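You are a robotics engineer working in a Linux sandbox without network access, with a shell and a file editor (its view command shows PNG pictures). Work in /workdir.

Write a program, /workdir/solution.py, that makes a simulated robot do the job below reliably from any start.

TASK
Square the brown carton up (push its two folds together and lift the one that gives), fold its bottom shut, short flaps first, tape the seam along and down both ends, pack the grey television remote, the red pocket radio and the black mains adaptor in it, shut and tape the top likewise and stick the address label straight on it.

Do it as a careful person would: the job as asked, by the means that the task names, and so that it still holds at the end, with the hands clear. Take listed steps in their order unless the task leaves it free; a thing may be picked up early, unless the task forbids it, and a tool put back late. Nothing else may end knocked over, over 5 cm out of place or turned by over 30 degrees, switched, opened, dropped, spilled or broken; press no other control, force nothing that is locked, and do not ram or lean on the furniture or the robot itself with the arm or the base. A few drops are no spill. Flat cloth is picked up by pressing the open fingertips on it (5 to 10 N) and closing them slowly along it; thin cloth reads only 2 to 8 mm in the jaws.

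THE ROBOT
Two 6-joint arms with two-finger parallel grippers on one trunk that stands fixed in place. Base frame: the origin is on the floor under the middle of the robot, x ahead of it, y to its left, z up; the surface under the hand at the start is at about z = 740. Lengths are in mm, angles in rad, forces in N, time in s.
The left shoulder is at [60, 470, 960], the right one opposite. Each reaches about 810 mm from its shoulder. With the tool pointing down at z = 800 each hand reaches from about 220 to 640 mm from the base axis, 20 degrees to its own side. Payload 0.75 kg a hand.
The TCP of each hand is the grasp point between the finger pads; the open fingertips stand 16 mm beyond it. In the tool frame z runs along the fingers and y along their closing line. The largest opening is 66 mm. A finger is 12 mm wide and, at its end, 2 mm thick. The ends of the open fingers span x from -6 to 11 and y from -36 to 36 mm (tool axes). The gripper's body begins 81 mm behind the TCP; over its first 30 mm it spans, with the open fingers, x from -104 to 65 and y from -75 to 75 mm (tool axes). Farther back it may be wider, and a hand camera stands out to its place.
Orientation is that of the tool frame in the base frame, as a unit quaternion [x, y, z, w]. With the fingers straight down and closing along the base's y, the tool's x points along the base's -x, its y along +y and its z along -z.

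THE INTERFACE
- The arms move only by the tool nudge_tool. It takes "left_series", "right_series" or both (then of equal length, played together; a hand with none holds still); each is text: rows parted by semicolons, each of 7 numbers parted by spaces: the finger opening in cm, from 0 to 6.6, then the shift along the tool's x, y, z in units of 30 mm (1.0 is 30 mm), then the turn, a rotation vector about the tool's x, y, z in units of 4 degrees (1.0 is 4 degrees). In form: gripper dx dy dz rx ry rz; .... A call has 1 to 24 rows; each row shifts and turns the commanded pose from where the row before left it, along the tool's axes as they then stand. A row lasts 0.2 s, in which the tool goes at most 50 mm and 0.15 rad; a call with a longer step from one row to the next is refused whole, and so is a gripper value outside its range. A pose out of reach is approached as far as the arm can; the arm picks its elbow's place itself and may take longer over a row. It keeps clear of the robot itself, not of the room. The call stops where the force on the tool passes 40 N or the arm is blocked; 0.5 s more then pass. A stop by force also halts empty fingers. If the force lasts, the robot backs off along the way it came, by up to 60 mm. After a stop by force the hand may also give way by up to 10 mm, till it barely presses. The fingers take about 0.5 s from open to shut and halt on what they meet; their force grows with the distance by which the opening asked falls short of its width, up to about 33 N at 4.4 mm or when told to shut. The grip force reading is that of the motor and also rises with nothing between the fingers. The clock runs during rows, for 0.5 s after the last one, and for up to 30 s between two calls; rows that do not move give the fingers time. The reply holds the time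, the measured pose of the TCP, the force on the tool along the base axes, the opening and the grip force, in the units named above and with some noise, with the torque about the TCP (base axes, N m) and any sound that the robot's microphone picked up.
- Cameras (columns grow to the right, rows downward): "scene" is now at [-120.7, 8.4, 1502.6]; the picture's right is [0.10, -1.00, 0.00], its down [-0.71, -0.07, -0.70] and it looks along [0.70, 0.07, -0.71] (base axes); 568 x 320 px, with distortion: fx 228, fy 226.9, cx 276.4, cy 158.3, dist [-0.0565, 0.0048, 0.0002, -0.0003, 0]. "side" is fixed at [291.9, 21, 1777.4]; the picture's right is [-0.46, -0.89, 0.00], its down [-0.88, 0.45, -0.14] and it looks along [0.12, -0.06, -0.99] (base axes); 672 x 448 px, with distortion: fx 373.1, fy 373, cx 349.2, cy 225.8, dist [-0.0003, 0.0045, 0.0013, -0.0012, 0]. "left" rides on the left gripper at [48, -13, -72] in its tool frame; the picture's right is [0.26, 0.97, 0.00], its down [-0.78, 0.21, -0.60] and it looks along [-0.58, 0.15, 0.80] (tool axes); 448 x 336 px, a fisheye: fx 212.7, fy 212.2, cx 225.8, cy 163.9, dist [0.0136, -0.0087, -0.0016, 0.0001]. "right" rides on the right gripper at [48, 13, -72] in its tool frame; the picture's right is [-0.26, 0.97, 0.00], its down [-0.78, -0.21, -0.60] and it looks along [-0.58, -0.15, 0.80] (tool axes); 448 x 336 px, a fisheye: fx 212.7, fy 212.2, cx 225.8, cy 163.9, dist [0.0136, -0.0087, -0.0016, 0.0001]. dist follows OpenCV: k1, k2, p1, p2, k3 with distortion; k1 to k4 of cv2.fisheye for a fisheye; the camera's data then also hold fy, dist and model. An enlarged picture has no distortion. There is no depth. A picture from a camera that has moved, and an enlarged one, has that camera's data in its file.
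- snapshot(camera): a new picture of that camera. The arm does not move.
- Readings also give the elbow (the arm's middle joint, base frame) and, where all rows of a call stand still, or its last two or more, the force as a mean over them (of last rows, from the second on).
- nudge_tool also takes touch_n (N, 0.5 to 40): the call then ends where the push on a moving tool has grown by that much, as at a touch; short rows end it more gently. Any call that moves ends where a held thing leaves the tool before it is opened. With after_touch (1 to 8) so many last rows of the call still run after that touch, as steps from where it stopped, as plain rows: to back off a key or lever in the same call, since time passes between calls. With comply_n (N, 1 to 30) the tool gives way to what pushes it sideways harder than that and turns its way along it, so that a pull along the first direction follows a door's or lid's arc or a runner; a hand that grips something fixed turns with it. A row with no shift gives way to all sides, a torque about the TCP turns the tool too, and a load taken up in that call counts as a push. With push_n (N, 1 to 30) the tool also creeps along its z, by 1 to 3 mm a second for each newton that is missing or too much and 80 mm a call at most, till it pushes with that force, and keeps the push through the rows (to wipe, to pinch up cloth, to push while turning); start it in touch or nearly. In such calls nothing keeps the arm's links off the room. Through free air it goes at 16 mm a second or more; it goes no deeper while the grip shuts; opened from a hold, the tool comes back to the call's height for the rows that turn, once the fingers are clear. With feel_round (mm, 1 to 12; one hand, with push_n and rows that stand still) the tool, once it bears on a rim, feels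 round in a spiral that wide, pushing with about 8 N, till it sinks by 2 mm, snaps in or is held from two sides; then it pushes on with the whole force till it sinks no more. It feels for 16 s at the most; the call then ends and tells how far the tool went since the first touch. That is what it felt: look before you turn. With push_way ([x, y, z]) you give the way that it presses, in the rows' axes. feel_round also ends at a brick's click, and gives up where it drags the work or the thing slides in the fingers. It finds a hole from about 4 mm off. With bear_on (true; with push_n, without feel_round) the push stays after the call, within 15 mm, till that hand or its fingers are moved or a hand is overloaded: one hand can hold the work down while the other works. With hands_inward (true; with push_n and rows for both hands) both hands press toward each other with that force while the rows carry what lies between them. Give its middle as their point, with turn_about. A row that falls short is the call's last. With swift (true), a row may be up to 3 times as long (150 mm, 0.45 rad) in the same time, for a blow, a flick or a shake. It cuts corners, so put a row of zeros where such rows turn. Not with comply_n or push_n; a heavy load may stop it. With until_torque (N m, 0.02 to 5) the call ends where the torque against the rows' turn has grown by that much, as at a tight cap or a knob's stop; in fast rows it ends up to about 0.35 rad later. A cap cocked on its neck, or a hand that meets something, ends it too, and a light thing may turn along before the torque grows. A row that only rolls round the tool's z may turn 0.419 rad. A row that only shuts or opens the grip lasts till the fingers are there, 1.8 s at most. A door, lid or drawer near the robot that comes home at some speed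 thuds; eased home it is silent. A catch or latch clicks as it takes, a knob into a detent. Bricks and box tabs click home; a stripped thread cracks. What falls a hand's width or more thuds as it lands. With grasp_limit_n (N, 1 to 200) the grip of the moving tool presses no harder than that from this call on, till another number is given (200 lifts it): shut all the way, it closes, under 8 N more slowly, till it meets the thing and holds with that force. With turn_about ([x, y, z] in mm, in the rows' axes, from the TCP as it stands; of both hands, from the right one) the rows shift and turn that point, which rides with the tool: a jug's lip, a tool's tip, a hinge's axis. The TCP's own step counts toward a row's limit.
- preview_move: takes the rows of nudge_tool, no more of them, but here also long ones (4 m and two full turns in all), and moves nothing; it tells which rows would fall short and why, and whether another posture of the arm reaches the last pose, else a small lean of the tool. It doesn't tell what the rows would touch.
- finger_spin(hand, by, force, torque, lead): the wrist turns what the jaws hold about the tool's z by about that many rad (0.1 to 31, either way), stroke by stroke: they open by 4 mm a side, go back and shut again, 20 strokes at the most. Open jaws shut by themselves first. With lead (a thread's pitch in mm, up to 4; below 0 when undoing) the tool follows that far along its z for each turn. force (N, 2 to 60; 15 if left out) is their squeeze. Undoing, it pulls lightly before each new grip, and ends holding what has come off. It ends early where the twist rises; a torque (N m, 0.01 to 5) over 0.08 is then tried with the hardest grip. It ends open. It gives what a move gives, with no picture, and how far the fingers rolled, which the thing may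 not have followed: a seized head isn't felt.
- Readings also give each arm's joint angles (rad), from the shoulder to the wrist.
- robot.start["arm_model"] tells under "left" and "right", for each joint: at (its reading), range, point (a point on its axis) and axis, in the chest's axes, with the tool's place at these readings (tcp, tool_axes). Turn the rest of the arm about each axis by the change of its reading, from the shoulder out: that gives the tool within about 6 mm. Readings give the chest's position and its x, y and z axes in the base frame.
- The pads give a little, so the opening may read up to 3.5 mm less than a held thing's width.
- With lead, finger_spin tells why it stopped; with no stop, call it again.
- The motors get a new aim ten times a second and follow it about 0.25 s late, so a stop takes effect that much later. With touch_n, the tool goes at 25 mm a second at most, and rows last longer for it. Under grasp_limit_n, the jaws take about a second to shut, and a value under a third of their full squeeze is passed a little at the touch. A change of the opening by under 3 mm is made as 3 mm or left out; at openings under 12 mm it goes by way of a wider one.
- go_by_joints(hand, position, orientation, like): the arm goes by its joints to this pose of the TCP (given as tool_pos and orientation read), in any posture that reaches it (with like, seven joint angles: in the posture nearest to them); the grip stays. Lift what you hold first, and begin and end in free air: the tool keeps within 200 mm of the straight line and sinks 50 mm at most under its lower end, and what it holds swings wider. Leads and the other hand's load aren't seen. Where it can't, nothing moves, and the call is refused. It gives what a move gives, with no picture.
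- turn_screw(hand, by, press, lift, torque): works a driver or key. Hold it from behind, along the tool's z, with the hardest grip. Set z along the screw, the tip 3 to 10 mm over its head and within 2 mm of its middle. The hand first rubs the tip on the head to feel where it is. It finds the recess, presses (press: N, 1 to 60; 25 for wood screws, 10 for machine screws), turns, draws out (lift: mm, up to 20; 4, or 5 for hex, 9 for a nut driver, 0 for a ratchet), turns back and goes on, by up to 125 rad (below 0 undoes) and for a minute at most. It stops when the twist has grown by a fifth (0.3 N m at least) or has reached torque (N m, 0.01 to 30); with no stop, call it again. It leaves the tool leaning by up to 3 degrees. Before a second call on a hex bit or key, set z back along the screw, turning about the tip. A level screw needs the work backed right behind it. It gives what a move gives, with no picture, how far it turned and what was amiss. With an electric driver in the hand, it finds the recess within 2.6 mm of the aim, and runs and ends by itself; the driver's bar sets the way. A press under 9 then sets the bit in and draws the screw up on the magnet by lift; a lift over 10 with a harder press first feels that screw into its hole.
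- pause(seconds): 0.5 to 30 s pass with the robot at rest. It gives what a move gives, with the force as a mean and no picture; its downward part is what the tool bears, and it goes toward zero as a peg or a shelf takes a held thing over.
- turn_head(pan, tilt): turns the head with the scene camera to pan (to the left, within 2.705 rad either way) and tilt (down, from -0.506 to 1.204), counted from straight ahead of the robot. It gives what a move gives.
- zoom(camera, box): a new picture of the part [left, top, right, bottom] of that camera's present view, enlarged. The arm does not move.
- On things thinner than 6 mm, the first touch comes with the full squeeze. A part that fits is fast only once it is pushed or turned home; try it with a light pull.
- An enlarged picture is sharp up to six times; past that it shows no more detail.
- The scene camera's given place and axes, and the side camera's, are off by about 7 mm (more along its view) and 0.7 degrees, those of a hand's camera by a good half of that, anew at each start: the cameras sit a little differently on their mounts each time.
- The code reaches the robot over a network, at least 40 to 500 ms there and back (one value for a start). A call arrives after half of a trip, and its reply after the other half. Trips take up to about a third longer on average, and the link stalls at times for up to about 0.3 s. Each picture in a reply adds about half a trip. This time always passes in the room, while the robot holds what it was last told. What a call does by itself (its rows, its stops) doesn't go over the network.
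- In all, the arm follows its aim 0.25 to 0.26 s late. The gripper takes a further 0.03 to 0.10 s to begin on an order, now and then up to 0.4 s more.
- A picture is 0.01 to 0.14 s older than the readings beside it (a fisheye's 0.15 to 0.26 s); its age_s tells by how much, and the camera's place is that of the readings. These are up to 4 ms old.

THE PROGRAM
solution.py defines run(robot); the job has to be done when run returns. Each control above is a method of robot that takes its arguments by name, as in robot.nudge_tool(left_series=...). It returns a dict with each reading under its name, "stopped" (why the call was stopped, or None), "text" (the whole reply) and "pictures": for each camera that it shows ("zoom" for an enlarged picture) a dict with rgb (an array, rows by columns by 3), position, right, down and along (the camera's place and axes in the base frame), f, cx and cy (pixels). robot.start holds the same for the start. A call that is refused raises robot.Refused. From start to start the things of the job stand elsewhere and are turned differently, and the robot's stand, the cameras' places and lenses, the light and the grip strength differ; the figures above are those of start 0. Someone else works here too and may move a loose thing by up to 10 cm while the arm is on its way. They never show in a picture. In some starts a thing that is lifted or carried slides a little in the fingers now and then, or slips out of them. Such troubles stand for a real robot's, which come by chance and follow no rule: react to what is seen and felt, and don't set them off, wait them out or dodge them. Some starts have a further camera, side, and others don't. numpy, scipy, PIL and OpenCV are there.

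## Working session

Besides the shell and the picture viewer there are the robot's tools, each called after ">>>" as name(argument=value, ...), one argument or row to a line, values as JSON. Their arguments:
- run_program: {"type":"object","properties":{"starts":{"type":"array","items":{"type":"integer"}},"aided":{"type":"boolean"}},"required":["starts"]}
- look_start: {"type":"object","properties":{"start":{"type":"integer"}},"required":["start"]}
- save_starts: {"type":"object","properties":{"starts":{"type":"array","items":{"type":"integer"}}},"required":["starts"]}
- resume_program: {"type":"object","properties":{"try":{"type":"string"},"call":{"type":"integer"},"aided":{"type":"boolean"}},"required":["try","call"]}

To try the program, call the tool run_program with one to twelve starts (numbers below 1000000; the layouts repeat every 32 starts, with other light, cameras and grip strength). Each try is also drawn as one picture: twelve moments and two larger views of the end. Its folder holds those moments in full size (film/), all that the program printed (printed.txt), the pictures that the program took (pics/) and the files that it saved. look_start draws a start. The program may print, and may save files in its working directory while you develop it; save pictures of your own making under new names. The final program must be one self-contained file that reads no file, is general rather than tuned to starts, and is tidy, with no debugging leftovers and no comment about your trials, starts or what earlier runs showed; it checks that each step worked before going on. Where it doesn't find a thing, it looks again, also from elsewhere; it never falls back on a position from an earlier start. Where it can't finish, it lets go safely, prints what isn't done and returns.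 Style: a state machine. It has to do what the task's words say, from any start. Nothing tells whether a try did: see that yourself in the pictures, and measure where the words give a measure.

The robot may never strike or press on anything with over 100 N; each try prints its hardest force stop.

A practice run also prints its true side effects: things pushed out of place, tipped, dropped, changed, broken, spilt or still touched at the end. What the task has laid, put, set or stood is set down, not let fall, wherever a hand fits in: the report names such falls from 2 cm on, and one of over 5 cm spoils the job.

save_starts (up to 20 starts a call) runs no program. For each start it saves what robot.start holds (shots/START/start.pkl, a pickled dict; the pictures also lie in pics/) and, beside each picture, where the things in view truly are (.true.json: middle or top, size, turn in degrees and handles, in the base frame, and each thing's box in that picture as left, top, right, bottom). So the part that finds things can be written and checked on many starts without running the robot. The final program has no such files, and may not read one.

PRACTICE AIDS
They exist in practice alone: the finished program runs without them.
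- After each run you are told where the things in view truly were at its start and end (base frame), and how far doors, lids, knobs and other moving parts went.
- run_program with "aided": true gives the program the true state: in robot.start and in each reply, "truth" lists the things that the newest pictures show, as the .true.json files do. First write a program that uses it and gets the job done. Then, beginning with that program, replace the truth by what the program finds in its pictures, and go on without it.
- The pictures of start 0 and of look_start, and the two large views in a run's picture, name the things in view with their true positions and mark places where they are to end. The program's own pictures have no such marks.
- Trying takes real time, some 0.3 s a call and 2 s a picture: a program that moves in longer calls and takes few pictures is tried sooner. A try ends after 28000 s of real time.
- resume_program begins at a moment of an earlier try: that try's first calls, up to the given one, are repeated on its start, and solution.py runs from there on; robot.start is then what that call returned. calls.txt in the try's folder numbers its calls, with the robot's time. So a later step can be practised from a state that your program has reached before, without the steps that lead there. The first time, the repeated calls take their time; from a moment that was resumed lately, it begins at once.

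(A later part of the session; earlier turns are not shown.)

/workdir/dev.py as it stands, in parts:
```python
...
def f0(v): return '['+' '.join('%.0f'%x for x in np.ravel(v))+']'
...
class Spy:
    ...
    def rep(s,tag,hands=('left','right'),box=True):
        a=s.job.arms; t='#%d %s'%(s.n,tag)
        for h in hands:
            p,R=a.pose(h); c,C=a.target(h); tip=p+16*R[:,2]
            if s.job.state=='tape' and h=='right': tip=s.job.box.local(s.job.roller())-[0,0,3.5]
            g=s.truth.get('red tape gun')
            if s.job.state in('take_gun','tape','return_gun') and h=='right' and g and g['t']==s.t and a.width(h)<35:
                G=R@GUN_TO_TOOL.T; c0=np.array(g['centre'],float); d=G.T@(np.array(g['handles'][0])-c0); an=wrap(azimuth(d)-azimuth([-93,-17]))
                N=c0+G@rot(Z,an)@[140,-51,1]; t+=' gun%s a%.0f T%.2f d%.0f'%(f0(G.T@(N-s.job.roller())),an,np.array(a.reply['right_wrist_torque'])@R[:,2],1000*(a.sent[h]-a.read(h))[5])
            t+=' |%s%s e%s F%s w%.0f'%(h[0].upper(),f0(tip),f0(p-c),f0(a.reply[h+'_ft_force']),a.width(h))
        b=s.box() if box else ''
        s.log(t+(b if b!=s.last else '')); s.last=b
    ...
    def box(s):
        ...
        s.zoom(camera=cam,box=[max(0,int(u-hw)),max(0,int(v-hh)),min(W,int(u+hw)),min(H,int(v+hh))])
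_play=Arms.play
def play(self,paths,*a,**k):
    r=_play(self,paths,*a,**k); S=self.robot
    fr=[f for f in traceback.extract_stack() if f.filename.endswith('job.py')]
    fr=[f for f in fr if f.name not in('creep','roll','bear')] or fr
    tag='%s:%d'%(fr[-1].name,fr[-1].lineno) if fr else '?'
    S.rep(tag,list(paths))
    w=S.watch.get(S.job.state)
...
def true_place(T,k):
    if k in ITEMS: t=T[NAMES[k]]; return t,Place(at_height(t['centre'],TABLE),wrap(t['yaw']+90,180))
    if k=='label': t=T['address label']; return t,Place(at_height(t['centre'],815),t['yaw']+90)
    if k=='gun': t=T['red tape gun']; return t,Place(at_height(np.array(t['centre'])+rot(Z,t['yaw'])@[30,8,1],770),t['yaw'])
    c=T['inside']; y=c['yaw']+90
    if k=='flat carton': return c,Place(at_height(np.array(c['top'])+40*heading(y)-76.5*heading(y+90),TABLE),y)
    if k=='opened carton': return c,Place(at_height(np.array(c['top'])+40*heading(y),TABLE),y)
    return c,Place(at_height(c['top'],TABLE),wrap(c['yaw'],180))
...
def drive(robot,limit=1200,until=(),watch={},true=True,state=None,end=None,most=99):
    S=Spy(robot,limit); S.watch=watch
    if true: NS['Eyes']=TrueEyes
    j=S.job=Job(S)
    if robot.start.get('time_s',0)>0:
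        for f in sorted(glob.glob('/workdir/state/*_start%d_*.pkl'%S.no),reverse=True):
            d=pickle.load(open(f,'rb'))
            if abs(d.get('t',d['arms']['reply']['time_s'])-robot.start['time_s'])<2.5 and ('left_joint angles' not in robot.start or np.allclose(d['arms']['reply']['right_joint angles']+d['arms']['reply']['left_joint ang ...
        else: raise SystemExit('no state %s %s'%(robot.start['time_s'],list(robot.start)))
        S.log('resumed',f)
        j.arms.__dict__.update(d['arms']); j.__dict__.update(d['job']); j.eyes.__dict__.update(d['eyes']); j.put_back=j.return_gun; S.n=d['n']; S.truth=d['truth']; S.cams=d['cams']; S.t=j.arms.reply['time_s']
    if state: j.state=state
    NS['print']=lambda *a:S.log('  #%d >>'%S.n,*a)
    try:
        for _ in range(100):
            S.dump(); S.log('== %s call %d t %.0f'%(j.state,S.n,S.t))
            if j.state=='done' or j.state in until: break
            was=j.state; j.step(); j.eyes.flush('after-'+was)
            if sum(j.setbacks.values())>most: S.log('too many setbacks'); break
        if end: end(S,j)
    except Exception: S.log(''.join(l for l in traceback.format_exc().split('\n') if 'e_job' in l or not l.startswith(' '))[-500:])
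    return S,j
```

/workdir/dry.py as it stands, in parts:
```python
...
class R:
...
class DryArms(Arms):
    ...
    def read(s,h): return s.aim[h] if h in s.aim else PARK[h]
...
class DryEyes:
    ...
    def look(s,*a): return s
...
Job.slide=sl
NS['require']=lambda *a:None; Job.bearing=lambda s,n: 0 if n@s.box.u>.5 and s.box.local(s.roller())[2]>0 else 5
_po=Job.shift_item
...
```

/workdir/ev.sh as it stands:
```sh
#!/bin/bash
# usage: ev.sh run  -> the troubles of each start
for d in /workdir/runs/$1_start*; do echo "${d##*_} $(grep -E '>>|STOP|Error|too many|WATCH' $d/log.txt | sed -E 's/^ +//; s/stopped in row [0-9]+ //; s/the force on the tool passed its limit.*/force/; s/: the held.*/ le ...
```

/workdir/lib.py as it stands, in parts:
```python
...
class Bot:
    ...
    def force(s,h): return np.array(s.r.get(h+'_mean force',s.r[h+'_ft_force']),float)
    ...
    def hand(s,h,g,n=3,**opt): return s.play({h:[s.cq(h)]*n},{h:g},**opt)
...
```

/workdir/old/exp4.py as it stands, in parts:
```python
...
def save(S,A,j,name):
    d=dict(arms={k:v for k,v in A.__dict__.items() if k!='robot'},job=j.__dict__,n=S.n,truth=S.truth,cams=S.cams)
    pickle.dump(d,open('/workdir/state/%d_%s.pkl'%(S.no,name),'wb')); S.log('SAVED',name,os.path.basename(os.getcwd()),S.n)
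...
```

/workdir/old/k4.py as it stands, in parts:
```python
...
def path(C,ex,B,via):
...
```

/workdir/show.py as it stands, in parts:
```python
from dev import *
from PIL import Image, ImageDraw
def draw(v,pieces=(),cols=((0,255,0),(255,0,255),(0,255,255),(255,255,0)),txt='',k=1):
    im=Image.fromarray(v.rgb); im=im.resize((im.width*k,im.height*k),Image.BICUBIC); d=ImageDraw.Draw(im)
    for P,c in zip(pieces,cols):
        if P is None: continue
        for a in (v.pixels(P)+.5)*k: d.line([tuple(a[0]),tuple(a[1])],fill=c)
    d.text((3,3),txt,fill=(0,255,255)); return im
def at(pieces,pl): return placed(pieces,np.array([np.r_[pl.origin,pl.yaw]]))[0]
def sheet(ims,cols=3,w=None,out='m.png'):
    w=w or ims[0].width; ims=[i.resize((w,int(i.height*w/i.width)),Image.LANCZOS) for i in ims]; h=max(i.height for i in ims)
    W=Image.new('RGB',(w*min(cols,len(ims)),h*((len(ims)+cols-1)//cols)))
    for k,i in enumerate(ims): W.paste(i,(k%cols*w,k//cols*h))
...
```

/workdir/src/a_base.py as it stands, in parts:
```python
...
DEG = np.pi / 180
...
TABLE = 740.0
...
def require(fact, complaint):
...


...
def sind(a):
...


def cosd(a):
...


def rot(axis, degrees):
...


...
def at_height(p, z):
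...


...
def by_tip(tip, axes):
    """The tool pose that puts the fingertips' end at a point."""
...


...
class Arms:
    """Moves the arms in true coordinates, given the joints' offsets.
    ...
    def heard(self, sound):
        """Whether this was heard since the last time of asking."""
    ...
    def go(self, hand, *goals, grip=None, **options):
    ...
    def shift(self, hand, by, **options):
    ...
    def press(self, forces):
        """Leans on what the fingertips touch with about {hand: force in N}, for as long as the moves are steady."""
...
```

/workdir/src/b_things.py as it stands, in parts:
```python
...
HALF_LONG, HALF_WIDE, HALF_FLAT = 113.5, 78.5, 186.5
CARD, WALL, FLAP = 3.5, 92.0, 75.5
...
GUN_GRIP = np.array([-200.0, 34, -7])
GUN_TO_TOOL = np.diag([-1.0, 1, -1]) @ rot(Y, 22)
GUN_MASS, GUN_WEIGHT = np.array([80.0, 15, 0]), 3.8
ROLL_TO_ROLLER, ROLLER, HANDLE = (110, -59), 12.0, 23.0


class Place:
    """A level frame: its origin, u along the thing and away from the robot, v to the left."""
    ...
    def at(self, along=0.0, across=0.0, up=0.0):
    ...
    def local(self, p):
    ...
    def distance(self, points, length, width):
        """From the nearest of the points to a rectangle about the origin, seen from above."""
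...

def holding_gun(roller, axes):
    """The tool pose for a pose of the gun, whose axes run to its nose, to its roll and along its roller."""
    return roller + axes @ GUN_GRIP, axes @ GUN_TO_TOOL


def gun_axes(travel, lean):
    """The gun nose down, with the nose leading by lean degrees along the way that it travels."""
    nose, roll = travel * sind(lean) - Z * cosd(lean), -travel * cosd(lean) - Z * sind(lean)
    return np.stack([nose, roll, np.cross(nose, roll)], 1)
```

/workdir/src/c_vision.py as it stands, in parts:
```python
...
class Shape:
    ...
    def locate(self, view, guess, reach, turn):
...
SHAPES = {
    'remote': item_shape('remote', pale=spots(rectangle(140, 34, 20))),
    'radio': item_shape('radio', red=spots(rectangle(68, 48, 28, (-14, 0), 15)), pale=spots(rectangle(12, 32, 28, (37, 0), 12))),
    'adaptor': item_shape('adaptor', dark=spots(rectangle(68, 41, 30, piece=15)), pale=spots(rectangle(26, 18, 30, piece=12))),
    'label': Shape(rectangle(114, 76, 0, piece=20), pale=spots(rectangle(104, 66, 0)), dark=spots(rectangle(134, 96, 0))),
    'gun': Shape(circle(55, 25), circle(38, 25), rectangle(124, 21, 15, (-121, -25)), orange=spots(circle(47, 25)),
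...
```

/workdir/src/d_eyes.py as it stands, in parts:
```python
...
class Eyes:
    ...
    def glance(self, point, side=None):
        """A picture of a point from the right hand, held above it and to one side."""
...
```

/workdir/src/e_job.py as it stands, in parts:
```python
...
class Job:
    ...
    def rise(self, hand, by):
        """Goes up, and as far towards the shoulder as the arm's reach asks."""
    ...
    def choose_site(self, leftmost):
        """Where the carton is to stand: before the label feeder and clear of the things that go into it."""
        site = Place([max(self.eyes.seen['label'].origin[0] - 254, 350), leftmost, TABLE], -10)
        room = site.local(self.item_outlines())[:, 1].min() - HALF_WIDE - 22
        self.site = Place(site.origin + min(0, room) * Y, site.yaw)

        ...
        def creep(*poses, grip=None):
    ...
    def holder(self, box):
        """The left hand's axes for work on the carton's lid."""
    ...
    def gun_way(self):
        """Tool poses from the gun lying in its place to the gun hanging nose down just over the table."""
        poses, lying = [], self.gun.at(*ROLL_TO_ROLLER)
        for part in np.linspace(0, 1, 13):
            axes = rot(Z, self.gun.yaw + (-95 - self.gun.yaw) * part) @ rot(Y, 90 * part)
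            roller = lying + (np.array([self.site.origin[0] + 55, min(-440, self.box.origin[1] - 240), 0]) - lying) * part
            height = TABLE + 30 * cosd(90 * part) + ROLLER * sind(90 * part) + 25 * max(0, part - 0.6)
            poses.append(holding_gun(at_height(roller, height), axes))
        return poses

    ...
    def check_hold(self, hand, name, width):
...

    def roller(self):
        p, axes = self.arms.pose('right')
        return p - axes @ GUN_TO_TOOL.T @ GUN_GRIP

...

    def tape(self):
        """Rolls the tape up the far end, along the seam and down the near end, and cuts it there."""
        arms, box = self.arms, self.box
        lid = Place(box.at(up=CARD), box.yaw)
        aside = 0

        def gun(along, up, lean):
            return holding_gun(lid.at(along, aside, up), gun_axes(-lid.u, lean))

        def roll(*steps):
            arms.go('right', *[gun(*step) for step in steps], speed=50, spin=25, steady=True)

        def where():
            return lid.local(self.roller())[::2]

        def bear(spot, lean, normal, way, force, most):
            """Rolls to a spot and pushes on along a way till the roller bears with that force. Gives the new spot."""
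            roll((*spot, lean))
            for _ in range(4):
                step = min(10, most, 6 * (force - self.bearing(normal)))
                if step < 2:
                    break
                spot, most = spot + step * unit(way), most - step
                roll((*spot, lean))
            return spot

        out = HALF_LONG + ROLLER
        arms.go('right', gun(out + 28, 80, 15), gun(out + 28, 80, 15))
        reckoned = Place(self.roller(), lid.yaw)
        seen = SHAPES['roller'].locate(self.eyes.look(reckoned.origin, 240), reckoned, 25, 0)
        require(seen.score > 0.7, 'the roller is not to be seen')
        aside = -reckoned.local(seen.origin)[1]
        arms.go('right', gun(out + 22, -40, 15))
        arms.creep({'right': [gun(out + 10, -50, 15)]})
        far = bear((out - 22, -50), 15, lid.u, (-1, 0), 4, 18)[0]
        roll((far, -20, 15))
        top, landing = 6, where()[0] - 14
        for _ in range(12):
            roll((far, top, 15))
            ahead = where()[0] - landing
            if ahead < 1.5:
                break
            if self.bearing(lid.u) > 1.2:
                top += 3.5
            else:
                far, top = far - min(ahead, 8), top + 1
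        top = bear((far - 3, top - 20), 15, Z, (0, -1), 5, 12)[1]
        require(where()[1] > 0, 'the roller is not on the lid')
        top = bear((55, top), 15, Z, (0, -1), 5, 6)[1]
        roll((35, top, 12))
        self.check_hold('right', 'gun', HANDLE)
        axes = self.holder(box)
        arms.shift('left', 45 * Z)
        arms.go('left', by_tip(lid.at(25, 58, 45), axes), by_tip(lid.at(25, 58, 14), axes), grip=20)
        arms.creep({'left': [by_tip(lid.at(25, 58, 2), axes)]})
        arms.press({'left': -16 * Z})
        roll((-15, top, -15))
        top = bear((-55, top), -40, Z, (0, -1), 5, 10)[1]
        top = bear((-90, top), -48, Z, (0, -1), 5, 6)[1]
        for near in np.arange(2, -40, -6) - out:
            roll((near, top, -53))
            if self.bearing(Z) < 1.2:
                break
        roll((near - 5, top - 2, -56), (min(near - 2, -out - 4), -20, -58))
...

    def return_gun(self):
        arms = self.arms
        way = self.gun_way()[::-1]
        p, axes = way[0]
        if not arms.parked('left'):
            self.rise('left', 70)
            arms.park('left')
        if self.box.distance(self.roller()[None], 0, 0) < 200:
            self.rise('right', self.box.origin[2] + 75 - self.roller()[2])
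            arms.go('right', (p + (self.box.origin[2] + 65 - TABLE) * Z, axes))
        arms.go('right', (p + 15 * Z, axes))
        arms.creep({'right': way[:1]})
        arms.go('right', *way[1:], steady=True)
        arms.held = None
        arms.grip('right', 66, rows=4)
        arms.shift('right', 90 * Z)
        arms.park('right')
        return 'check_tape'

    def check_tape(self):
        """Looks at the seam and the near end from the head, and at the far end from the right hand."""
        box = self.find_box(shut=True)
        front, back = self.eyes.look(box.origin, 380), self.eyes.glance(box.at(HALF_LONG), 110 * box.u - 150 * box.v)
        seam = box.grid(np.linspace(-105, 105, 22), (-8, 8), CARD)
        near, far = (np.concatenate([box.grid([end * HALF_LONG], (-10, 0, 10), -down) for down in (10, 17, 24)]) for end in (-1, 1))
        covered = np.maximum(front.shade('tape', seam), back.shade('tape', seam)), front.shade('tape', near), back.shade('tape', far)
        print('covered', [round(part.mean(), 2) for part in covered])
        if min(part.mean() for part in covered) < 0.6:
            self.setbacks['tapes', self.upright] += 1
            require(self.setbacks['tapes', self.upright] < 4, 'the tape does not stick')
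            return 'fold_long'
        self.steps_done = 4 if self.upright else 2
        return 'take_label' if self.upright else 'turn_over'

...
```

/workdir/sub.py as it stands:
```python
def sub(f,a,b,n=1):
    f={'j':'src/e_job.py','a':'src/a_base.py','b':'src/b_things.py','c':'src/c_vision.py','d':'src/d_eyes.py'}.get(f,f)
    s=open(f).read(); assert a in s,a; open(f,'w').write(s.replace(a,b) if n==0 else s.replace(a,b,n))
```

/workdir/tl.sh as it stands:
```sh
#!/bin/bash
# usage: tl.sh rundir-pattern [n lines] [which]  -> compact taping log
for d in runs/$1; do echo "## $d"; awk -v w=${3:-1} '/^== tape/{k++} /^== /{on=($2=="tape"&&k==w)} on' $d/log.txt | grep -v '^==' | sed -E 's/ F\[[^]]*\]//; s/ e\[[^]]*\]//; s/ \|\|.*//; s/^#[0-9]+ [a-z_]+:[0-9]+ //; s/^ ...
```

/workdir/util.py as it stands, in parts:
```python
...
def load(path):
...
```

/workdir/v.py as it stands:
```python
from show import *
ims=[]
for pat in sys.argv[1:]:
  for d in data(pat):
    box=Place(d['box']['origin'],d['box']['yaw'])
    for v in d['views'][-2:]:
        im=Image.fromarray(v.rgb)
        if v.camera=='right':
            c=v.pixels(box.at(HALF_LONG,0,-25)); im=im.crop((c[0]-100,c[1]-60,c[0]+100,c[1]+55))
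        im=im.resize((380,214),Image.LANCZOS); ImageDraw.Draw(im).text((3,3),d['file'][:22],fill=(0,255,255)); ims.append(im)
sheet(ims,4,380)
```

View /workdir/m.png

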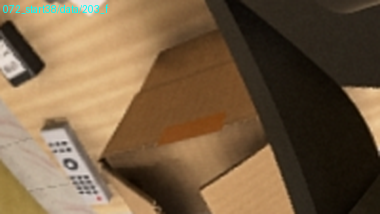

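```bash
cd /workdir; cp -r src src_067; python3 - <<'E'
from sub import sub
s=open('src/e_job.py').read()
a=s.index("    def roller(self):"); b=s.index("    def return_gun(self):")
s=s[:a]+'''    def tape(self):
        """Rolls the tape up the far end, along the seam and down the near end, and cuts it there."""
        gun = Gun(self.arms, Place(self.box.at(up=CARD), self.box.yaw))
        for _ in range(2):
            self.arms.go('right', *[gun.pose(OUT + 28, 80, 5)] * 2)
            reckoned = Place(gun.roller(), gun.lid.yaw)
            seen = SHAPES['roller'].locate(self.eyes.look(reckoned.origin, 240), reckoned, 37, 0)
            require(seen.score > 0.7, 'the roller is not to be seen')
            gun.droop += reckoned.local(seen.origin)[1] / -GUN_GRIP[0] / DEG
        self.tape_far_end(gun)
        self.tape_seam(gun)
        self.tape_near_end(gun)
        return 'return_gun'

    def tape_far_end(self, gun):
        self.arms.go('right', gun.pose(OUT + 22, -35, 5))
        self.arms.creep({'right': [gun.pose(OUT + 12, -48, 5)]})
        gun.bear(OUT + 2, -48, 5, gun.lid.u, 1.8, 24)
        gun.lid = Place(gun.lid.at(gun.where()[0] + 1 - OUT), gun.lid.yaw)
        for up in -48, -36, -24, -13:
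            gun.wring(OUT - 4, up, 5, gun.lid.u)
        gun.twist = 0
        gun.roll((OUT + 3, -10, 5), (OUT + 3, 16, 8), (OUT - 8, 28, 12), (102, 28, 15))

    def tape_seam(self, gun):
        """Halfway along, the left hand gives way and takes hold again behind the roller."""
        arms, lid, axes = self.arms, gun.lid, self.holder(self.box)
        top = gun.bear(102, 4, 15, Z, 6, 24)[1]
        require(gun.where()[1] > -4, 'the roller is not on the lid')
        top = gun.bear(55, top, 15, Z, 6, 6)[1]
        gun.roll((35, top, 12))
        self.check_hold('right', 'gun', HANDLE)
        arms.shift('left', 45 * Z)
        arms.go('left', by_tip(lid.at(25, 58, 45), axes), by_tip(lid.at(25, 58, 14), axes), grip=20)
        arms.creep({'left': [by_tip(lid.at(25, 58, 2), axes)]})
        arms.press({'left': -16 * Z})
        gun.roll((-15, top, -15))
        top = gun.bear(-55, top, -35, Z, 5.5, 10)[1]
        top = gun.bear(-102, top, -35, Z, 5.5, 6)[1]
        gun.roll((-108, 16, -45), (-OUT - 6, 14, -54), (-OUT - 10, -14, -58))

    def tape_near_end(self, gun):
        arms = self.arms
        arms.creep({'right': [gun.pose(-OUT - 6, -15, -58)]})
        for up in -15, -28, -41, -54:
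            gun.wring(4 - OUT, up, -58, -gun.lid.u)
        arms.heard('snap')
        for lean in -48, -40, -33, -26:
            gun.roll((4 - OUT, -54, lean))
            if arms.heard('snap'):
                break
        gun.twist = 0
        gun.roll((-OUT - 14, -50, lean))
        arms.shift('right', 110 * Z)

'''+s[b:]
s=s.replace('''        if self.box.distance(self.roller()[None], 0, 0) < 200:
            self.rise('right', self.box.origin[2] + 75 - self.roller()[2])
''','''        along, across, up = self.box.local(Gun(arms, self.box).roller())
        if np.hypot(along, across) < 200:
            self.rise('right', 75 - up)
''')
open('src/e_job.py','w').write(s)
sub('b','''def holding_gun(roller, axes):
    """The tool pose for a pose of the gun, whose axes run to its nose, to its roll and along its roller."""
    return roller + axes @ GUN_GRIP, axes @ GUN_TO_TOOL


def gun_axes(travel, lean):
    """The gun nose down, with the nose leading by lean degrees along the way that it travels."""
    nose, roll = travel * sind(lean) - Z * cosd(lean), -travel * cosd(lean) - Z * sind(lean)
    return np.stack([nose, roll, np.cross(nose, roll)], 1)
''','''class Gun:
    """The tape gun in the right hand. Its axes run to its nose, to its roll and along its roller.

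    It is worked nose down, by the roller's place along the lid and up from it, and by how far the nose leans towards
    the robot. droop is how far it has turned in the jaws, and twist how far the wrist is wrung against it.
    """

    def __init__(self, arms, lid):
        self.arms, self.lid = arms, lid
        self.droop = self.twist = 0.0

    def axes(self, lean):
        return rot(self.lid.v, lean) @ np.stack([-Z, self.lid.u, -self.lid.v], 1)

    def hold(self):
        return rot(Y, -self.droop) @ GUN_TO_TOOL @ rot(Z, self.twist)

    def pose(self, along, up, lean):
        return self.lid.at(along, 0, up) + self.axes(lean) @ GUN_GRIP, self.axes(lean) @ self.hold()

    def roller(self):
        p, axes = self.arms.pose('right')
        return p - axes @ self.hold().T @ GUN_GRIP

    def where(self):
        return self.lid.local(self.roller())[::2]

    def roll(self, *steps):
        self.arms.go('right', *[self.pose(*step) for step in steps], speed=50, spin=25, steady=True)

    def lever(self, lean, normal):
        return np.cross(normal, self.axes(lean) @ GUN_GRIP) @ self.arms.pose('right')[1][:, 2]

    def bearing(self, lean, normal):
        """The force with which a surface bears the roller, from the torque on the wrist less the gun's weight."""
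        weight = np.cross(self.axes(lean) @ GUN_MASS, -GUN_WEIGHT * Z)
        torque = 1000 * np.array(self.arms.reply['right_wrist_torque']) - weight
        return torque @ self.arms.pose('right')[1][:, 2] / self.lever(lean, normal)

    def bear(self, along, up, lean, normal, force, most):
        """Rolls to a spot and pushes on into the surface till the roller bears with that force. Gives the new spot."""
        spot, way = np.array([along, up], float), -np.array([normal @ self.lid.u, normal @ Z])
        self.roll((*spot, lean))
        for _ in range(6):
            step = min(8, most, 3 * (force - self.bearing(lean, normal)))
            if step < 1.5:
                break
            spot, most = spot + step * way, most - step
            self.roll((*spot, lean))
        return spot

    def wring(self, along, up, lean, normal):
        """Rolls to a spot on a wall and presses there by turning the wrist, since the gun gives in the jaws."""
        self.roll((along, up, lean))
        for _ in range(8):
            step = min(5, 25 - abs(self.twist), 1 + 2.5 * (TAPE_FORCE - self.bearing(lean, normal)))
            if step < 1.2:
                break
            self.twist -= step * np.sign(self.lever(lean, normal))
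            self.roll((along, up, lean))
''')
sub('b',"ROLL_TO_ROLLER, ROLLER, HANDLE = (110, -59), 12.0, 23.0\n","ROLL_TO_ROLLER, ROLLER, HANDLE = (110, -59), 12.0, 23.0\nOUT, TAPE_FORCE = HALF_LONG + ROLLER, 5.5\n")
sub('j',"poses.append(holding_gun(at_height(roller, height), axes))","poses.append((at_height(roller, height) + axes @ GUN_GRIP, axes @ GUN_TO_TOOL))")
# dev logging
sub('dev.py',"if s.job.state=='tape' and h=='right': tip=s.job.box.local(s.job.roller())-[0,0,3.5]","G_=GUNS[-1] if GUNS and s.job.state=='tape' else Gun(a,s.job.box)\n            if s.job.state=='tape' and h=='right': tip=G_.lid.local(G_.roller())")
sub('dev.py',"G=R@GUN_TO_TOOL.T;","G=R@G_.hold().T;")
sub('dev.py',"(f0(G.T@(N-s.job.roller())),an,np.array(a.reply['right_wrist_torque'])@R[:,2],1000*(a.sent[h]-a.read(h))[5])","(f0(G.T@(N-G_.roller())),an,np.array(a.reply['right_wrist_torque'])@R[:,2],G_.twist)")
sub('dev.py',"_play=Arms.play\n","_play=Arms.play\nGUNS=[]; _gi=Gun.__init__\ndef gi(s,*a):\n    _gi(s,*a)\n    if sys._getframe(1).f_code.co_name=='tape': GUNS.append(s)\nGun.__init__=gi\n")
sub('tl.sh',"s/ d-?[0-9]+ \\|R/ /","s/ d(-?[0-9]+) \\|R/ t\\1 /")
sub('dry.py',"Job.bearing=lambda s,n: 0 if n@s.box.u>.5 and s.box.local(s.roller())[2]>0 else 5","Gun.bearing=lambda s,l,n: 6 if n[2] else 1.9+abs(s.twist)/6")
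sub('j',"front, back = self.eyes.look(box.origin, 380), self.eyes.glance(box.at(HALF_LONG), 110 * box.u - 150 * box.v)","front, back = self.eyes.look(box.origin, 380), self.eyes.glance(box.at(HALF_LONG), 130 * box.u - 60 * box.v)")
sub('j',"site = Place([max(self.eyes.seen['label'].origin[0] - 254, 350), leftmost, TABLE], -10)","site = Place([np.clip(self.eyes.seen['label'].origin[0] - 254, 350, 405), leftmost, TABLE], -10)")
E
python3 - <<'E'
from dev import *
class A: pass
g=Gun(A(),Place([400,-170,911],-10))
def gun_axes(travel, lean):
    nose, roll = travel * sind(lean) - Z * cosd(lean), -travel * cosd(lean) - Z * sind(lean)
    return np.stack([nose, roll, np.cross(nose, roll)], 1)
print(np.allclose(g.axes(15),gun_axes(-g.lid.u,15)))
E
python3 dry.py $(seq 0 28) | grep -E '!|cannot|tilt0|no room|Error'
cat > solution.py <<'E'
import sys; sys.path.insert(0,'/workdir')
from dev import *
def run(robot):
    drive(robot,900,until=('turn_over','fold_long','take_label'),most=0)
E
```

```text
True
```

>>> resume_program(
  try="067_start38",
  call=150,
  aided=true,
)

```text
start 38: the program ran to its end; ended at 324 s after 49 calls; force stops 0; side effects: parcel front bottom is still touched; parcel gun is still touched; picture: runs/073_start38/film.png
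truly, at the start (base frame, mm): grey television remote middle [426.0, 89.0, 750.0], turned 80.0 degrees; brown carton inside top [483.0, -220.0, 818.0], turned -89.0 degrees; red pocket radio middle [387.0, -11.0, 754.0], turned -62.0 degrees; black mains adaptor middle [614.0, 48.0, 755.0], turned -89.0 degrees; address label middle [680.0, -143.0, 815.0], turned -76.0 degrees; brown carton back bottom flap middle [442.0, -371.0, 751.0], turned to 0.0 degrees (shut 90.0, open 0.0); brown carton front bottom flap middle [439.0, -221.0, 742.0], turned to 0.0 degrees (shut 90.0, open 0.0); brown carton back wall middle [526.0, -369.0, 751.0], turned to 178.0 degrees (shut 90.0, open 0.0); brown carton left bottom flap middle [442.0, -186.0, 748.0], turned to 0.0 degrees (shut 90.0, open 0.0); brown carton right bottom flap middle [447.0, -406.0, 744.0], turned to -0.0 degrees (shut 90.0, open 0.0); brown carton left wall middle [522.0, -184.0, 748.0], turned to 2.0 degrees (shut 90.0, open 0.0); brown carton right wall middle [527.0, -405.0, 744.0], turned to 2.0 degrees (shut 90.0, open 0.0); brown carton back top flap middle [610.0, -368.0, 751.0], turned to 0.0 degrees (shut 90.0, open 0.0); brown carton front top flap middle [606.0, -218.0, 742.0], turned to 0.0 degrees (shut 90.0, open 0.0); brown carton left top flap middle [602.0, -183.0, 748.0], turned to 0.0 degrees (shut 90.0, open 0.0); red tape gun middle [504.0, -575.0, 769.0], turned 9.0 degrees
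truly, at the end (base frame, mm): brown carton middle [420.0, -97.0, 861.0], turned 175.0 degrees; grey television remote middle [426.0, 89.0, 750.0], turned 80.0 degrees; brown carton inside top [413.0, -173.0, 901.0], turned 175.0 degrees; red pocket radio middle [386.0, -10.0, 754.0], turned -62.0 degrees; black mains adaptor middle [614.0, 48.0, 755.0], turned -89.0 degrees; address label middle [680.0, -143.0, 815.0], turned -76.0 degrees; brown carton front bottom flap middle [417.0, -135.0, 907.0], turned to 90.3 degrees (shut 90.0, open 0.0); red tape gun middle [254.0, -150.0, 1108.0], turned 5.0 degrees; brown carton left bottom flap middle [490.0, -182.0, 903.0], turned to 90.0 degrees (shut 90.0, open 0.0); brown carton right bottom flap middle [343.0, -165.0, 903.0], turned to 90.0 degrees (shut 90.0, open 0.0); brown carton back bottom flap middle [416.0, -220.0, 930.0], turned to 52.3 degrees (shut 90.0, open 0.0); brown carton left wall middle [528.0, -184.0, 861.0], turned to 92.4 degrees (shut 90.0, open 0.0); brown carton right wall middle [305.0, -163.0, 861.0], turned to 92.4 degrees (shut 90.0, open 0.0); brown carton back wall middle [413.0, -250.0, 861.0], turned to 87.6 degrees (shut 90.0, open 0.0); brown carton left top flap middle [528.0, -184.0, 781.0], turned to -0.0 degrees (shut 90.0, open 0.0); brown carton right top flap middle [305.0, -163.0, 781.0], turned to 0.0 degrees (shut 90.0, open 0.0)
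truly, parts that move: brown carton back bottom flap turns from 90 (shut) to 0 (open) degrees: 0 at the start, 0 to 90.3 on the way, 52.3 at the end; brown carton front bottom flap turns from 90 (shut) to 0 (open) degrees: 0 at the start, 0 to 90.3 on the way, 90.3 at the end; brown carton back wall turns from 90 (shut) to 0 (open) degrees: 178 at the start, 87.6 to 178 on the way, 87.6 at the end; brown carton left bottom flap turns from 90 (shut) to 0 (open) degrees: 0 at the start, 0 to 90.1 on the way, 90 at the end; brown carton right bottom flap turns from 90 (shut) to 0 (open) degrees: -0 at the start, -0 to 90.1 on the way, 90 at the end; brown carton left wall turns from 90 (shut) to 0 (open) degrees: 2 at the start, 2 to 92.4 on the way, 92.4 at the end; brown carton right wall turns from 90 (shut) to 0 (open) degrees: 2 at the start, 2 to 92.4 on the way, 92.4 at the end; brown carton back top flap turns from 90 (shut) to 0 (open) degrees: 0 at the start, -0.7 to 0.2 on the way, 0.2 at the end
```

>>> resume_program(
  try="067_start59",
  call=164,
  aided=true,
)

```text
start 59: the program ran to its end; ended at 373 s after 47 calls; force stops 0; side effects: parcel front bottom is still touched; parcel gun is still touched; picture: runs/074_start59/film.png
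truly, at the start (base frame, mm): brown carton middle [425.0, -130.0, 742.0], turned -90.0 degrees; grey television remote middle [361.0, 150.0, 750.0], turned 105.0 degrees; brown carton inside top [385.0, -130.0, 818.0], turned -90.0 degrees; red pocket radio middle [366.0, 32.0, 754.0], turned 83.0 degrees; black mains adaptor middle [527.0, 80.0, 755.0], turned -95.0 degrees; address label middle [618.0, -95.0, 815.0], turned -90.0 degrees; brown carton front bottom flap middle [341.0, -130.0, 742.0], turned to 0.0 degrees (shut 90.0, open 0.0); brown carton back bottom flap middle [341.0, -280.0, 751.0], turned to 0.0 degrees (shut 90.0, open 0.0); brown carton left bottom flap middle [345.0, -95.0, 748.0], turned to 0.0 degrees (shut 90.0, open 0.0); brown carton back wall middle [425.0, -280.0, 751.0], turned to 178.0 degrees (shut 90.0, open 0.0); brown carton left wall middle [425.0, -95.0, 748.0], turned to 2.0 degrees (shut 90.0, open 0.0); brown carton right bottom flap middle [345.0, -315.0, 744.0], turned to -0.0 degrees (shut 90.0, open 0.0); brown carton front top flap middle [509.0, -130.0, 742.0], turned to 0.0 degrees (shut 90.0, open 0.0); brown carton left top flap middle [505.0, -95.0, 748.0], turned to 0.0 degrees (shut 90.0, open 0.0); brown carton back top flap middle [509.0, -280.0, 751.0], turned to 0.0 degrees (shut 90.0, open 0.0); label feeder middle [643.0, -95.0, 777.0], turned -90.0 degrees
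truly, at the end (base frame, mm): brown carton middle [352.0, -93.0, 861.0], turned 176.0 degrees; grey television remote middle [361.0, 150.0, 750.0], turned 105.0 degrees; brown carton inside top [346.0, -169.0, 901.0], turned 176.0 degrees; red pocket radio middle [364.0, 36.0, 754.0], turned 85.0 degrees; black mains adaptor middle [527.0, 80.0, 755.0], turned -95.0 degrees; address label middle [618.0, -95.0, 815.0], turned -90.0 degrees; brown carton front bottom flap middle [349.0, -131.0, 907.0], turned to 90.3 degrees (shut 90.0, open 0.0); brown carton left bottom flap middle [422.0, -176.0, 903.0], turned to 90.0 degrees (shut 90.0, open 0.0); red tape gun middle [153.0, -148.0, 1088.0], turned 0.0 degrees; brown carton back bottom flap middle [348.0, -208.0, 907.0], turned to 90.2 degrees (shut 90.0, open 0.0); brown carton right bottom flap middle [275.0, -163.0, 903.0], turned to 90.0 degrees (shut 90.0, open 0.0); brown carton left wall middle [460.0, -177.0, 861.0], turned to 91.6 degrees (shut 90.0, open 0.0); brown carton front top flap middle [352.0, -94.0, 778.0], turned to 2.5 degrees (shut 90.0, open 0.0); brown carton back wall middle [345.0, -246.0, 861.0], turned to 88.4 degrees (shut 90.0, open 0.0); brown carton right wall middle [237.0, -162.0, 861.0], turned to 91.6 degrees (shut 90.0, open 0.0); brown carton left top flap middle [460.0, -177.0, 781.0], turned to -0.0 degrees (shut 90.0, open 0.0)
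truly, parts that move: brown carton front bottom flap turns from 90 (shut) to 0 (open) degrees: 0 at the start, 0 to 90.3 on the way, 90.3 at the end; brown carton back bottom flap turns from 90 (shut) to 0 (open) degrees: 0 at the start, -5.3 to 90.3 on the way, 90.2 at the end; brown carton left bottom flap turns from 90 (shut) to 0 (open) degrees: 0 at the start, 0 to 144.3 on the way, 90 at the end; brown carton back wall turns from 90 (shut) to 0 (open) degrees: 178 at the start, 45 to 178 on the way, 88.4 at the end; brown carton left wall turns from 90 (shut) to 0 (open) degrees: 2 at the start, 2 to 135 on the way, 91.6 at the end; brown carton right bottom flap turns from 90 (shut) to 0 (open) degrees: -0 at the start, -0.5 to 146.6 on the way, 90 at the end; brown carton front top flap turns from 90 (shut) to 0 (open) degrees: 0 at the start, -0.4 to 2.8 on the way, 2.5 at the end; brown carton left top flap turns from 90 (shut) to 0 (open) degrees: 0 at the start, 0 to 0 on the way, -0 at the end
```

```bash
cd /workdir; ./tl.sh '07[34]_start*'; W=90 ./ev.sh 073; W=90 ./ev.sh 074; python3 v.py '07[34]*/data/*after-check_tape' 2>/dev/null || python3 -c "
from PIL import Image; Image.new('RGB',(8,8)).save('m.png')"
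```

```text
## runs/073_start38
z1 a-0 T0.12 t0 [152 -2 71] w22 | z3 a-0 T0.08 t0 [152 -0 68] w22 | z4 a-0 T0.02 t0 [144 -3 -43] w22 | z3 a0 T0.07 t0 [138 -0 -54] w22 | z4 a0 T0.08 t0 [128 -1 -58] w22 | z4 a0 T0.05 t0 [121 -0 -57] w22 | z2 a0 T-0.25 t0 [121 -1 -56] w22 | z3 a1 T-0.05 t0 [124 2 -48] w22 *rip | z2 a-3 T-0.72 t5 [134 2 -50] w22 | z1 a-4 T-0.87 t10 [138 1 -49] w22 | z-0 a-4 T-0.90 t12 [139 0 -49] w23 | z0 a-5 T-0.97 t14 [140 -0 -49] w23 | z-1 a-5 T-0.93 t14 [138 -1 -43] w24 | z-1 a-5 T-1.05 t16 [139 -1 -43] w24 | z-2 a-5 T-0.98 t16 [137 -1 -34] w24 *rip | z-2 a-4 T-0.91 t16 [136 -2 -24] w24 | z-2 a-5 T-1.08 t17 [139 -3 -23] w24 | z-1 a1 T-0.05 t0 [106 0 19] w22 | z-0 a1 T0.10 t0 [104 3 9] w22 | z-1 a1 T0.19 t0 [105 3 9] w22 | z-1 a0 T0.28 t0 [106 3 8] w22 | z-1 a-0 T0.35 t0 [108 3 8] w22 | z-1 a0 T0.37 t0 [108 4 7] w22 | z-1 a-3 T0.85 t0 [55 4 3] w22 | z-1 a-3 T0.80 t0 [36 6 4] w22 *snap | z-2 a1 T-0.51 t0 [3 9 7] w22 | z-3 a5 T-0.53 t0 [-42 5 -4] w23 | z-3 a5 T-0.51 t0 [-89 5 -4] w23 | z-3 a1 T0.29 t0 [-134 4 -15] w22 | z-4 a0 T0.40 t0 [-132 1 -15] w22 | z-4 a-0 T0.48 t0 [-126 -1 -17] w22 | z-3 a1 T0.88 t-5 [-129 1 -21] w22 | z-2 a2 T0.95 t-8 [-130 1 -21] w23 | z-2 a1 T0.89 t-8 [-129 1 -31] w23 | z-3 a2 T1.03 t-10 [-131 0 -34] w23 | z-2 a2 T0.96 t-10 [-130 0 -45] w23 | z-2 a2 T1.01 t-10 [-131 0 -57] w23 | z-3 a2 T0.75 t-10 [-130 0 -59] w23 | z-4 a2 T0.80 t-10 [-131 -1 -59] w23 | z-4 a1 T0.81 t-10 [-133 -1 -58] w23 | z-2 a1 T0.81 t-10 [-136 2 -54] w24 | z-4 a-9 T0.13 t0 [-138 -1 -51] w23 | z-4 a-8 T0.20 t0 [-142 -1 52] w23 | too many setbacks | 
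## runs/074_start59
z-10 a1 T-0.01 t0 [152 -4 70] w22 | z-1 a0 T0.05 t0 [153 -3 66] w22 | z-1 a0 T0.07 t0 [143 -5 -43] w22 | z-1 a1 T0.12 t0 [137 2 -50] w22 | z-1 a0 T0.11 t0 [127 3 -53] w22 | z-1 a0 T-0.14 t0 [125 2 -52] w22 | z-2 a1 T-0.17 t0 [124 2 -52] w22 | z-2 a1 T-0.25 t0 [122 2 -52] w22 | z-1 a1 T-0.13 t0 [125 3 -48] w22 | z-2 a-2 T-0.54 t5 [131 4 -49] w22 | z-4 a-2 T-0.56 t10 [133 2 -48] w24 | z-5 a-2 T-0.69 t15 [135 2 -48] w25 *rip | z-5 a-3 T-0.88 t20 [137 2 -50] w26 | z-5 a-4 T-1.01 t23 [139 2 -49] w27 | z-5 a-3 T-0.92 t23 [136 2 -41] w27 | z-6 a-4 T-1.05 t25 [140 1 -40] w28 | z-6 a-4 T-1.01 t25 [139 -0 -29] w28 | z-6 a-4 T-1.02 t25 [138 -0 -19] w28 | z-7 a1 T-0.07 t0 [105 2 24] w22 | z-6 a-0 T0.43 t0 [103 5 14] w22 | z-6 a-2 T0.34 t0 [56 3 10] w22 | z-6 a-2 T0.47 t0 [56 4 9] w22 *snap, rip | z-6 a-4 T0.42 t0 [36 5 7] w23 *rip, rip | z-5 a-0 T-0.03 t0 [-9 8 12] w22 *rip | z-5 a1 T-0.23 t0 [-48 6 9] w22 *rip | z-5 a1 T-0.30 t0 [-94 7 10] w22 | z-5 a-0 T0.35 t0 [-136 3 -15] w22 | z-5 a-1 T0.48 t0 [-133 1 -16] w22 | z-5 a-2 T0.44 t0 [-124 1 -17] w22 | z-7 a-1 T0.56 t-5 [-125 2 -18] w23 | z-6 a-1 T0.66 t-10 [-126 2 -18] w24 | z-8 a-0 T0.91 t-15 [-129 4 -19] w26 *rip | z-8 a0 T0.98 t-17 [-130 4 -22] w27 | z-9 a-0 T0.90 t-17 [-129 1 -33] w27 | z-9 a1 T1.17 t-20 [-132 1 -37] w28 *rip | z-10 a1 T1.06 t-20 [-132 1 -48] w28 | z-9 a1 T1.14 t-20 [-131 2 -60] w28 | z-9 a0 T0.88 t-20 [-130 2 -58] w28 *snap | z-10 a0 T0.70 t-20 [-131 1 -57] w28 | z-10 a-10 T0.03 t0 [-137 -0 -48] w24 | z-10 a-9 T0.27 t0 [-142 -2 52] w24 | too many setbacks | 
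start38 too many setbacks| END tape call 150 t 264
start59 too many setbacks| END tape call 164 t 309
```

View /workdir/m.png

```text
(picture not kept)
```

```bash
cd /workdir; python3 - <<'E'
from sub import sub
s=open('dev.py').read()
a=s.index("                N=c0+G@rot(Z,an)@"); b=s.index("\n",a)
s=s[:a]+'''                bn=np.degrees(np.arctan2(d[2]-1,np.hypot(d[0],d[1]))); N=c0+G@rot(Z,an)@rot(Y,bn)@[140,-51,1]; B=true_place(s.truth,'box')[1]
                t+=' gun%s a%.0f b%.0f T%.2f d%.0f'%(f0(B.local(N)-[0,0,s.job.box.origin[2]+3.5-TABLE] if s.job.state=='tape' else G.T@(N-G_.roller())),an,bn,np.array(a.reply['right_wrist_torque'])@R[:,2],G_.twist)'''+s[b:]
open('dev.py','w').write(s)
sub('tl.sh',"s/gun\\[-?[0-9]+ -?[0-9]+ (-?[0-9]+)\\]/z\\1/;","s/gun\\[([^]]*)\\]/<\\1>/; s/ w22//;")
sub('dev.py',"if sum(j.setbacks.values())>most:","if sum(v for k,v in j.setbacks.items() if k!='slides')>most:")
E
python3 - <<'E'
from dev import *
for f in ('state/067_start59_152.pkl','state/067_start38_138.pkl'):
    g=pickle.load(open(f,'rb'))['truth']['red tape gun']; print(g, rot(Z,-g['yaw'])@(np.array(g['handles'][0])-g['centre']))
E
```

```text
{'name': 'red tape gun', 'centre': [447.0, -501.0, 769.0], 'size': [307.0, 125.0, 58.0], 'yaw': 12.0, 'tilt': 0, 'foot_top_z': [740.0, 798.0], 'handles': [[359.0, -537.0, 769.0]], 't': 263.1} [-93.56180973 -16.91708483   0.        ]
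{'name': 'red tape gun', 'centre': [504.0, -575.0, 769.0], 'size': [307.0, 125.0, 58.0], 'yaw': 9.0, 'tilt': 0, 'foot_top_z': [740.0, 798.0], 'handles': [[415.0, -607.0, 769.0]], 't': 222.1} [-92.91016519 -17.68335951   0.        ]
```

>>> resume_program(
  try="067_start38",
  call=150,
  aided=true,
)

```text
start 38: the program ran to its end; ended at 360 s after 65 calls; force stops 0; side effects: none; picture: runs/075_start38/film.png
truly, at the start (base frame, mm): grey television remote middle [426.0, 89.0, 750.0], turned 80.0 degrees; brown carton inside top [483.0, -220.0, 818.0], turned -89.0 degrees; red pocket radio middle [387.0, -11.0, 754.0], turned -62.0 degrees; black mains adaptor middle [614.0, 48.0, 755.0], turned -89.0 degrees; address label middle [680.0, -143.0, 815.0], turned -76.0 degrees; brown carton back bottom flap middle [442.0, -371.0, 751.0], turned to 0.0 degrees (shut 90.0, open 0.0); brown carton front bottom flap middle [439.0, -221.0, 742.0], turned to 0.0 degrees (shut 90.0, open 0.0); brown carton back wall middle [526.0, -369.0, 751.0], turned to 178.0 degrees (shut 90.0, open 0.0); brown carton left bottom flap middle [442.0, -186.0, 748.0], turned to 0.0 degrees (shut 90.0, open 0.0); brown carton right bottom flap middle [447.0, -406.0, 744.0], turned to -0.0 degrees (shut 90.0, open 0.0); brown carton left wall middle [522.0, -184.0, 748.0], turned to 2.0 degrees (shut 90.0, open 0.0); brown carton right wall middle [527.0, -405.0, 744.0], turned to 2.0 degrees (shut 90.0, open 0.0); brown carton back top flap middle [610.0, -368.0, 751.0], turned to 0.0 degrees (shut 90.0, open 0.0); brown carton front top flap middle [606.0, -218.0, 742.0], turned to 0.0 degrees (shut 90.0, open 0.0); brown carton left top flap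 middle [602.0, -183.0, 748.0], turned to 0.0 degrees (shut 90.0, open 0.0); red tape gun middle [504.0, -575.0, 769.0], turned 9.0 degrees
truly, at the end (base frame, mm): brown carton middle [420.0, -97.0, 861.0], turned 175.0 degrees; grey television remote middle [426.0, 89.0, 750.0], turned 80.0 degrees; brown carton inside top [413.0, -174.0, 901.0], turned 175.0 degrees; red pocket radio middle [386.0, -10.0, 754.0], turned -62.0 degrees; black mains adaptor middle [614.0, 48.0, 755.0], turned -89.0 degrees; address label middle [680.0, -143.0, 815.0], turned -76.0 degrees; brown carton back wall middle [412.0, -251.0, 861.0], turned to 87.6 degrees (shut 90.0, open 0.0); red tape gun middle [514.0, -569.0, 769.0], turned 10.0 degrees; brown carton back bottom flap middle [416.0, -213.0, 907.0], turned to 90.2 degrees (shut 90.0, open 0.0); brown carton right bottom flap middle [343.0, -166.0, 903.0], turned to 90.0 degrees (shut 90.0, open 0.0); brown carton back top flap middle [412.0, -251.0, 778.0], turned to -0.6 degrees (shut 90.0, open 0.0); brown carton left bottom flap middle [489.0, -183.0, 903.0], turned to 90.0 degrees (shut 90.0, open 0.0); brown carton right wall middle [305.0, -164.0, 861.0], turned to 92.4 degrees (shut 90.0, open 0.0); brown carton front bottom flap middle [417.0, -135.0, 907.0], turned to 90.3 degrees (shut 90.0, open 0.0)
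truly, parts that move: brown carton back bottom flap turns from 90 (shut) to 0 (open) degrees: 0 at the start, 0 to 90.3 on the way, 90.2 at the end; brown carton front bottom flap turns from 90 (shut) to 0 (open) degrees: 0 at the start, 0 to 90.3 on the way, 90.3 at the end; brown carton back wall turns from 90 (shut) to 0 (open) degrees: 178 at the start, 87.6 to 178 on the way, 87.6 at the end; brown carton left bottom flap turns from 90 (shut) to 0 (open) degrees: 0 at the start, 0 to 90.1 on the way, 90 at the end; brown carton right bottom flap turns from 90 (shut) to 0 (open) degrees: -0 at the start, -0 to 90.1 on the way, 90 at the end; brown carton left wall turns from 90 (shut) to 0 (open) degrees: 2 at the start, 2 to 92.4 on the way, 92.4 at the end; brown carton right wall turns from 90 (shut) to 0 (open) degrees: 2 at the start, 2 to 92.4 on the way, 92.4 at the end; brown carton back top flap turns from 90 (shut) to 0 (open) degrees: 0 at the start, -1.9 to 0 on the way, -0.6 at the end
```

```bash
cd /workdir; ./tl.sh '075_start*'; W=90 ./ev.sh 075; python3 v.py '075*/data/*after-check_tape' 2>/dev/null || python3 -c "
from PIL import Image; Image.new('RGB',(8,8)).save('m.png')"
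```

```text
## runs/075_start38
<159 7 78> a0 b3 T0.09 t0 [152 -2 70] | <158 -1 79> a-0 b0 T0.08 t0 [152 -1 72] | <154 -2 -35> a0 b0 T0.02 t0 [146 -2 -43] | <142 -3 -51> a-0 b-0 T0.06 t0 [136 -1 -59] | <134 -2 -49> a0 b-0 T0.03 t0 [125 -1 -57] | <129 -3 -49> a-0 b-0 T-0.08 t0 [121 -1 -57] | <130 -2 -49> a0 b-0 T-0.23 t0 [121 -1 -56] | <128 -2 -48> a-0 b-0 T-0.25 t0 [123 -0 -56] *rip | <129 3 -48> a-2 b1 T-0.83 t5 [129 1 -56] | <127 4 -47> a-3 b1 T-0.88 t8 [131 -0 -56] w23 | <127 4 -47> a-3 b1 T-0.95 t10 [132 -1 -55] w23 | <129 6 -47> a-3 b2 T-0.98 t12 [133 -1 -55] w23 *rip | <128 8 -37> a-3 b2 T-0.77 t12 [131 -1 -45] w24 | <130 9 -37> a-4 b2 T-1.15 t16 [137 -0 -45] w24 | <129 11 -26> a-3 b3 T-0.97 t16 [133 -2 -33] w24 *rip | <129 11 -16> a-3 b3 T-0.90 t16 [133 -2 -23] w24 | <129 11 -14> a-5 b4 T-1.11 t18 [137 -2 -22] w25 | <109 14 22> a0 b4 T-0.05 t0 [103 2 20] | <105 12 12> a0 b3 T0.16 t0 [101 2 10] | <102 15 11> a-0 b3 T0.43 t0 [99 4 8] *rip | <54 10 11> a-1 b2 T0.48 t0 [55 2 7] | <35 10 11> a-1 b2 T0.41 t0 [34 2 7] *rip *rip, rip | <-3 9 11> a0 b2 T-0.16 t0 [-8 5 9] *rip | <-43 9 11> a0 b2 T-0.29 t0 [-48 4 7] *rip | <-88 8 11> a1 b2 T-0.38 t0 [-93 3 7] | <-132 8 -13> a0 b2 T0.38 t0 [-137 1 -16] | <-129 7 -14> a-0 b2 T0.41 t0 [-132 -0 -16] | <-124 6 -18> a-1 b2 T0.58 t0 [-126 1 -17] *rip | <-124 4 -19> a0 b1 T0.95 t-5 [-129 1 -21] w23 | <-123 8 -17> a1 b2 T0.97 t-6 [-129 2 -20] w23 *rip | <-124 6 -32> a-1 b1 T0.91 t-6 [-128 1 -32] w23 | <-123 6 -32> a1 b1 T0.96 t-8 [-130 1 -34] w23 *rip | <-123 6 -42> a1 b1 T0.97 t-8 [-129 2 -46] w23 | <-124 8 -54> a1 b2 T0.91 t-8 [-129 2 -56] w23 | <-124 5 -58> a1 b2 T1.05 t-10 [-130 -0 -61] w24 | <-123 7 -57> a1 b2 T0.82 t-10 [-130 2 -59] w24 *snap | <-125 7 -56> a1 b2 T0.70 t-10 [-131 0 -58] w24 | <-161 10 -65> a-9 b3 T0.23 t0 [-137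 -0 -51] w24 | <-169 8 37> a-9 b3 T0.24 t0 [-143 -1 51] w24 | 
start38 #215 covered [(1.0), (1.0), (1.0)]| END turn_over call 215 t 360
```

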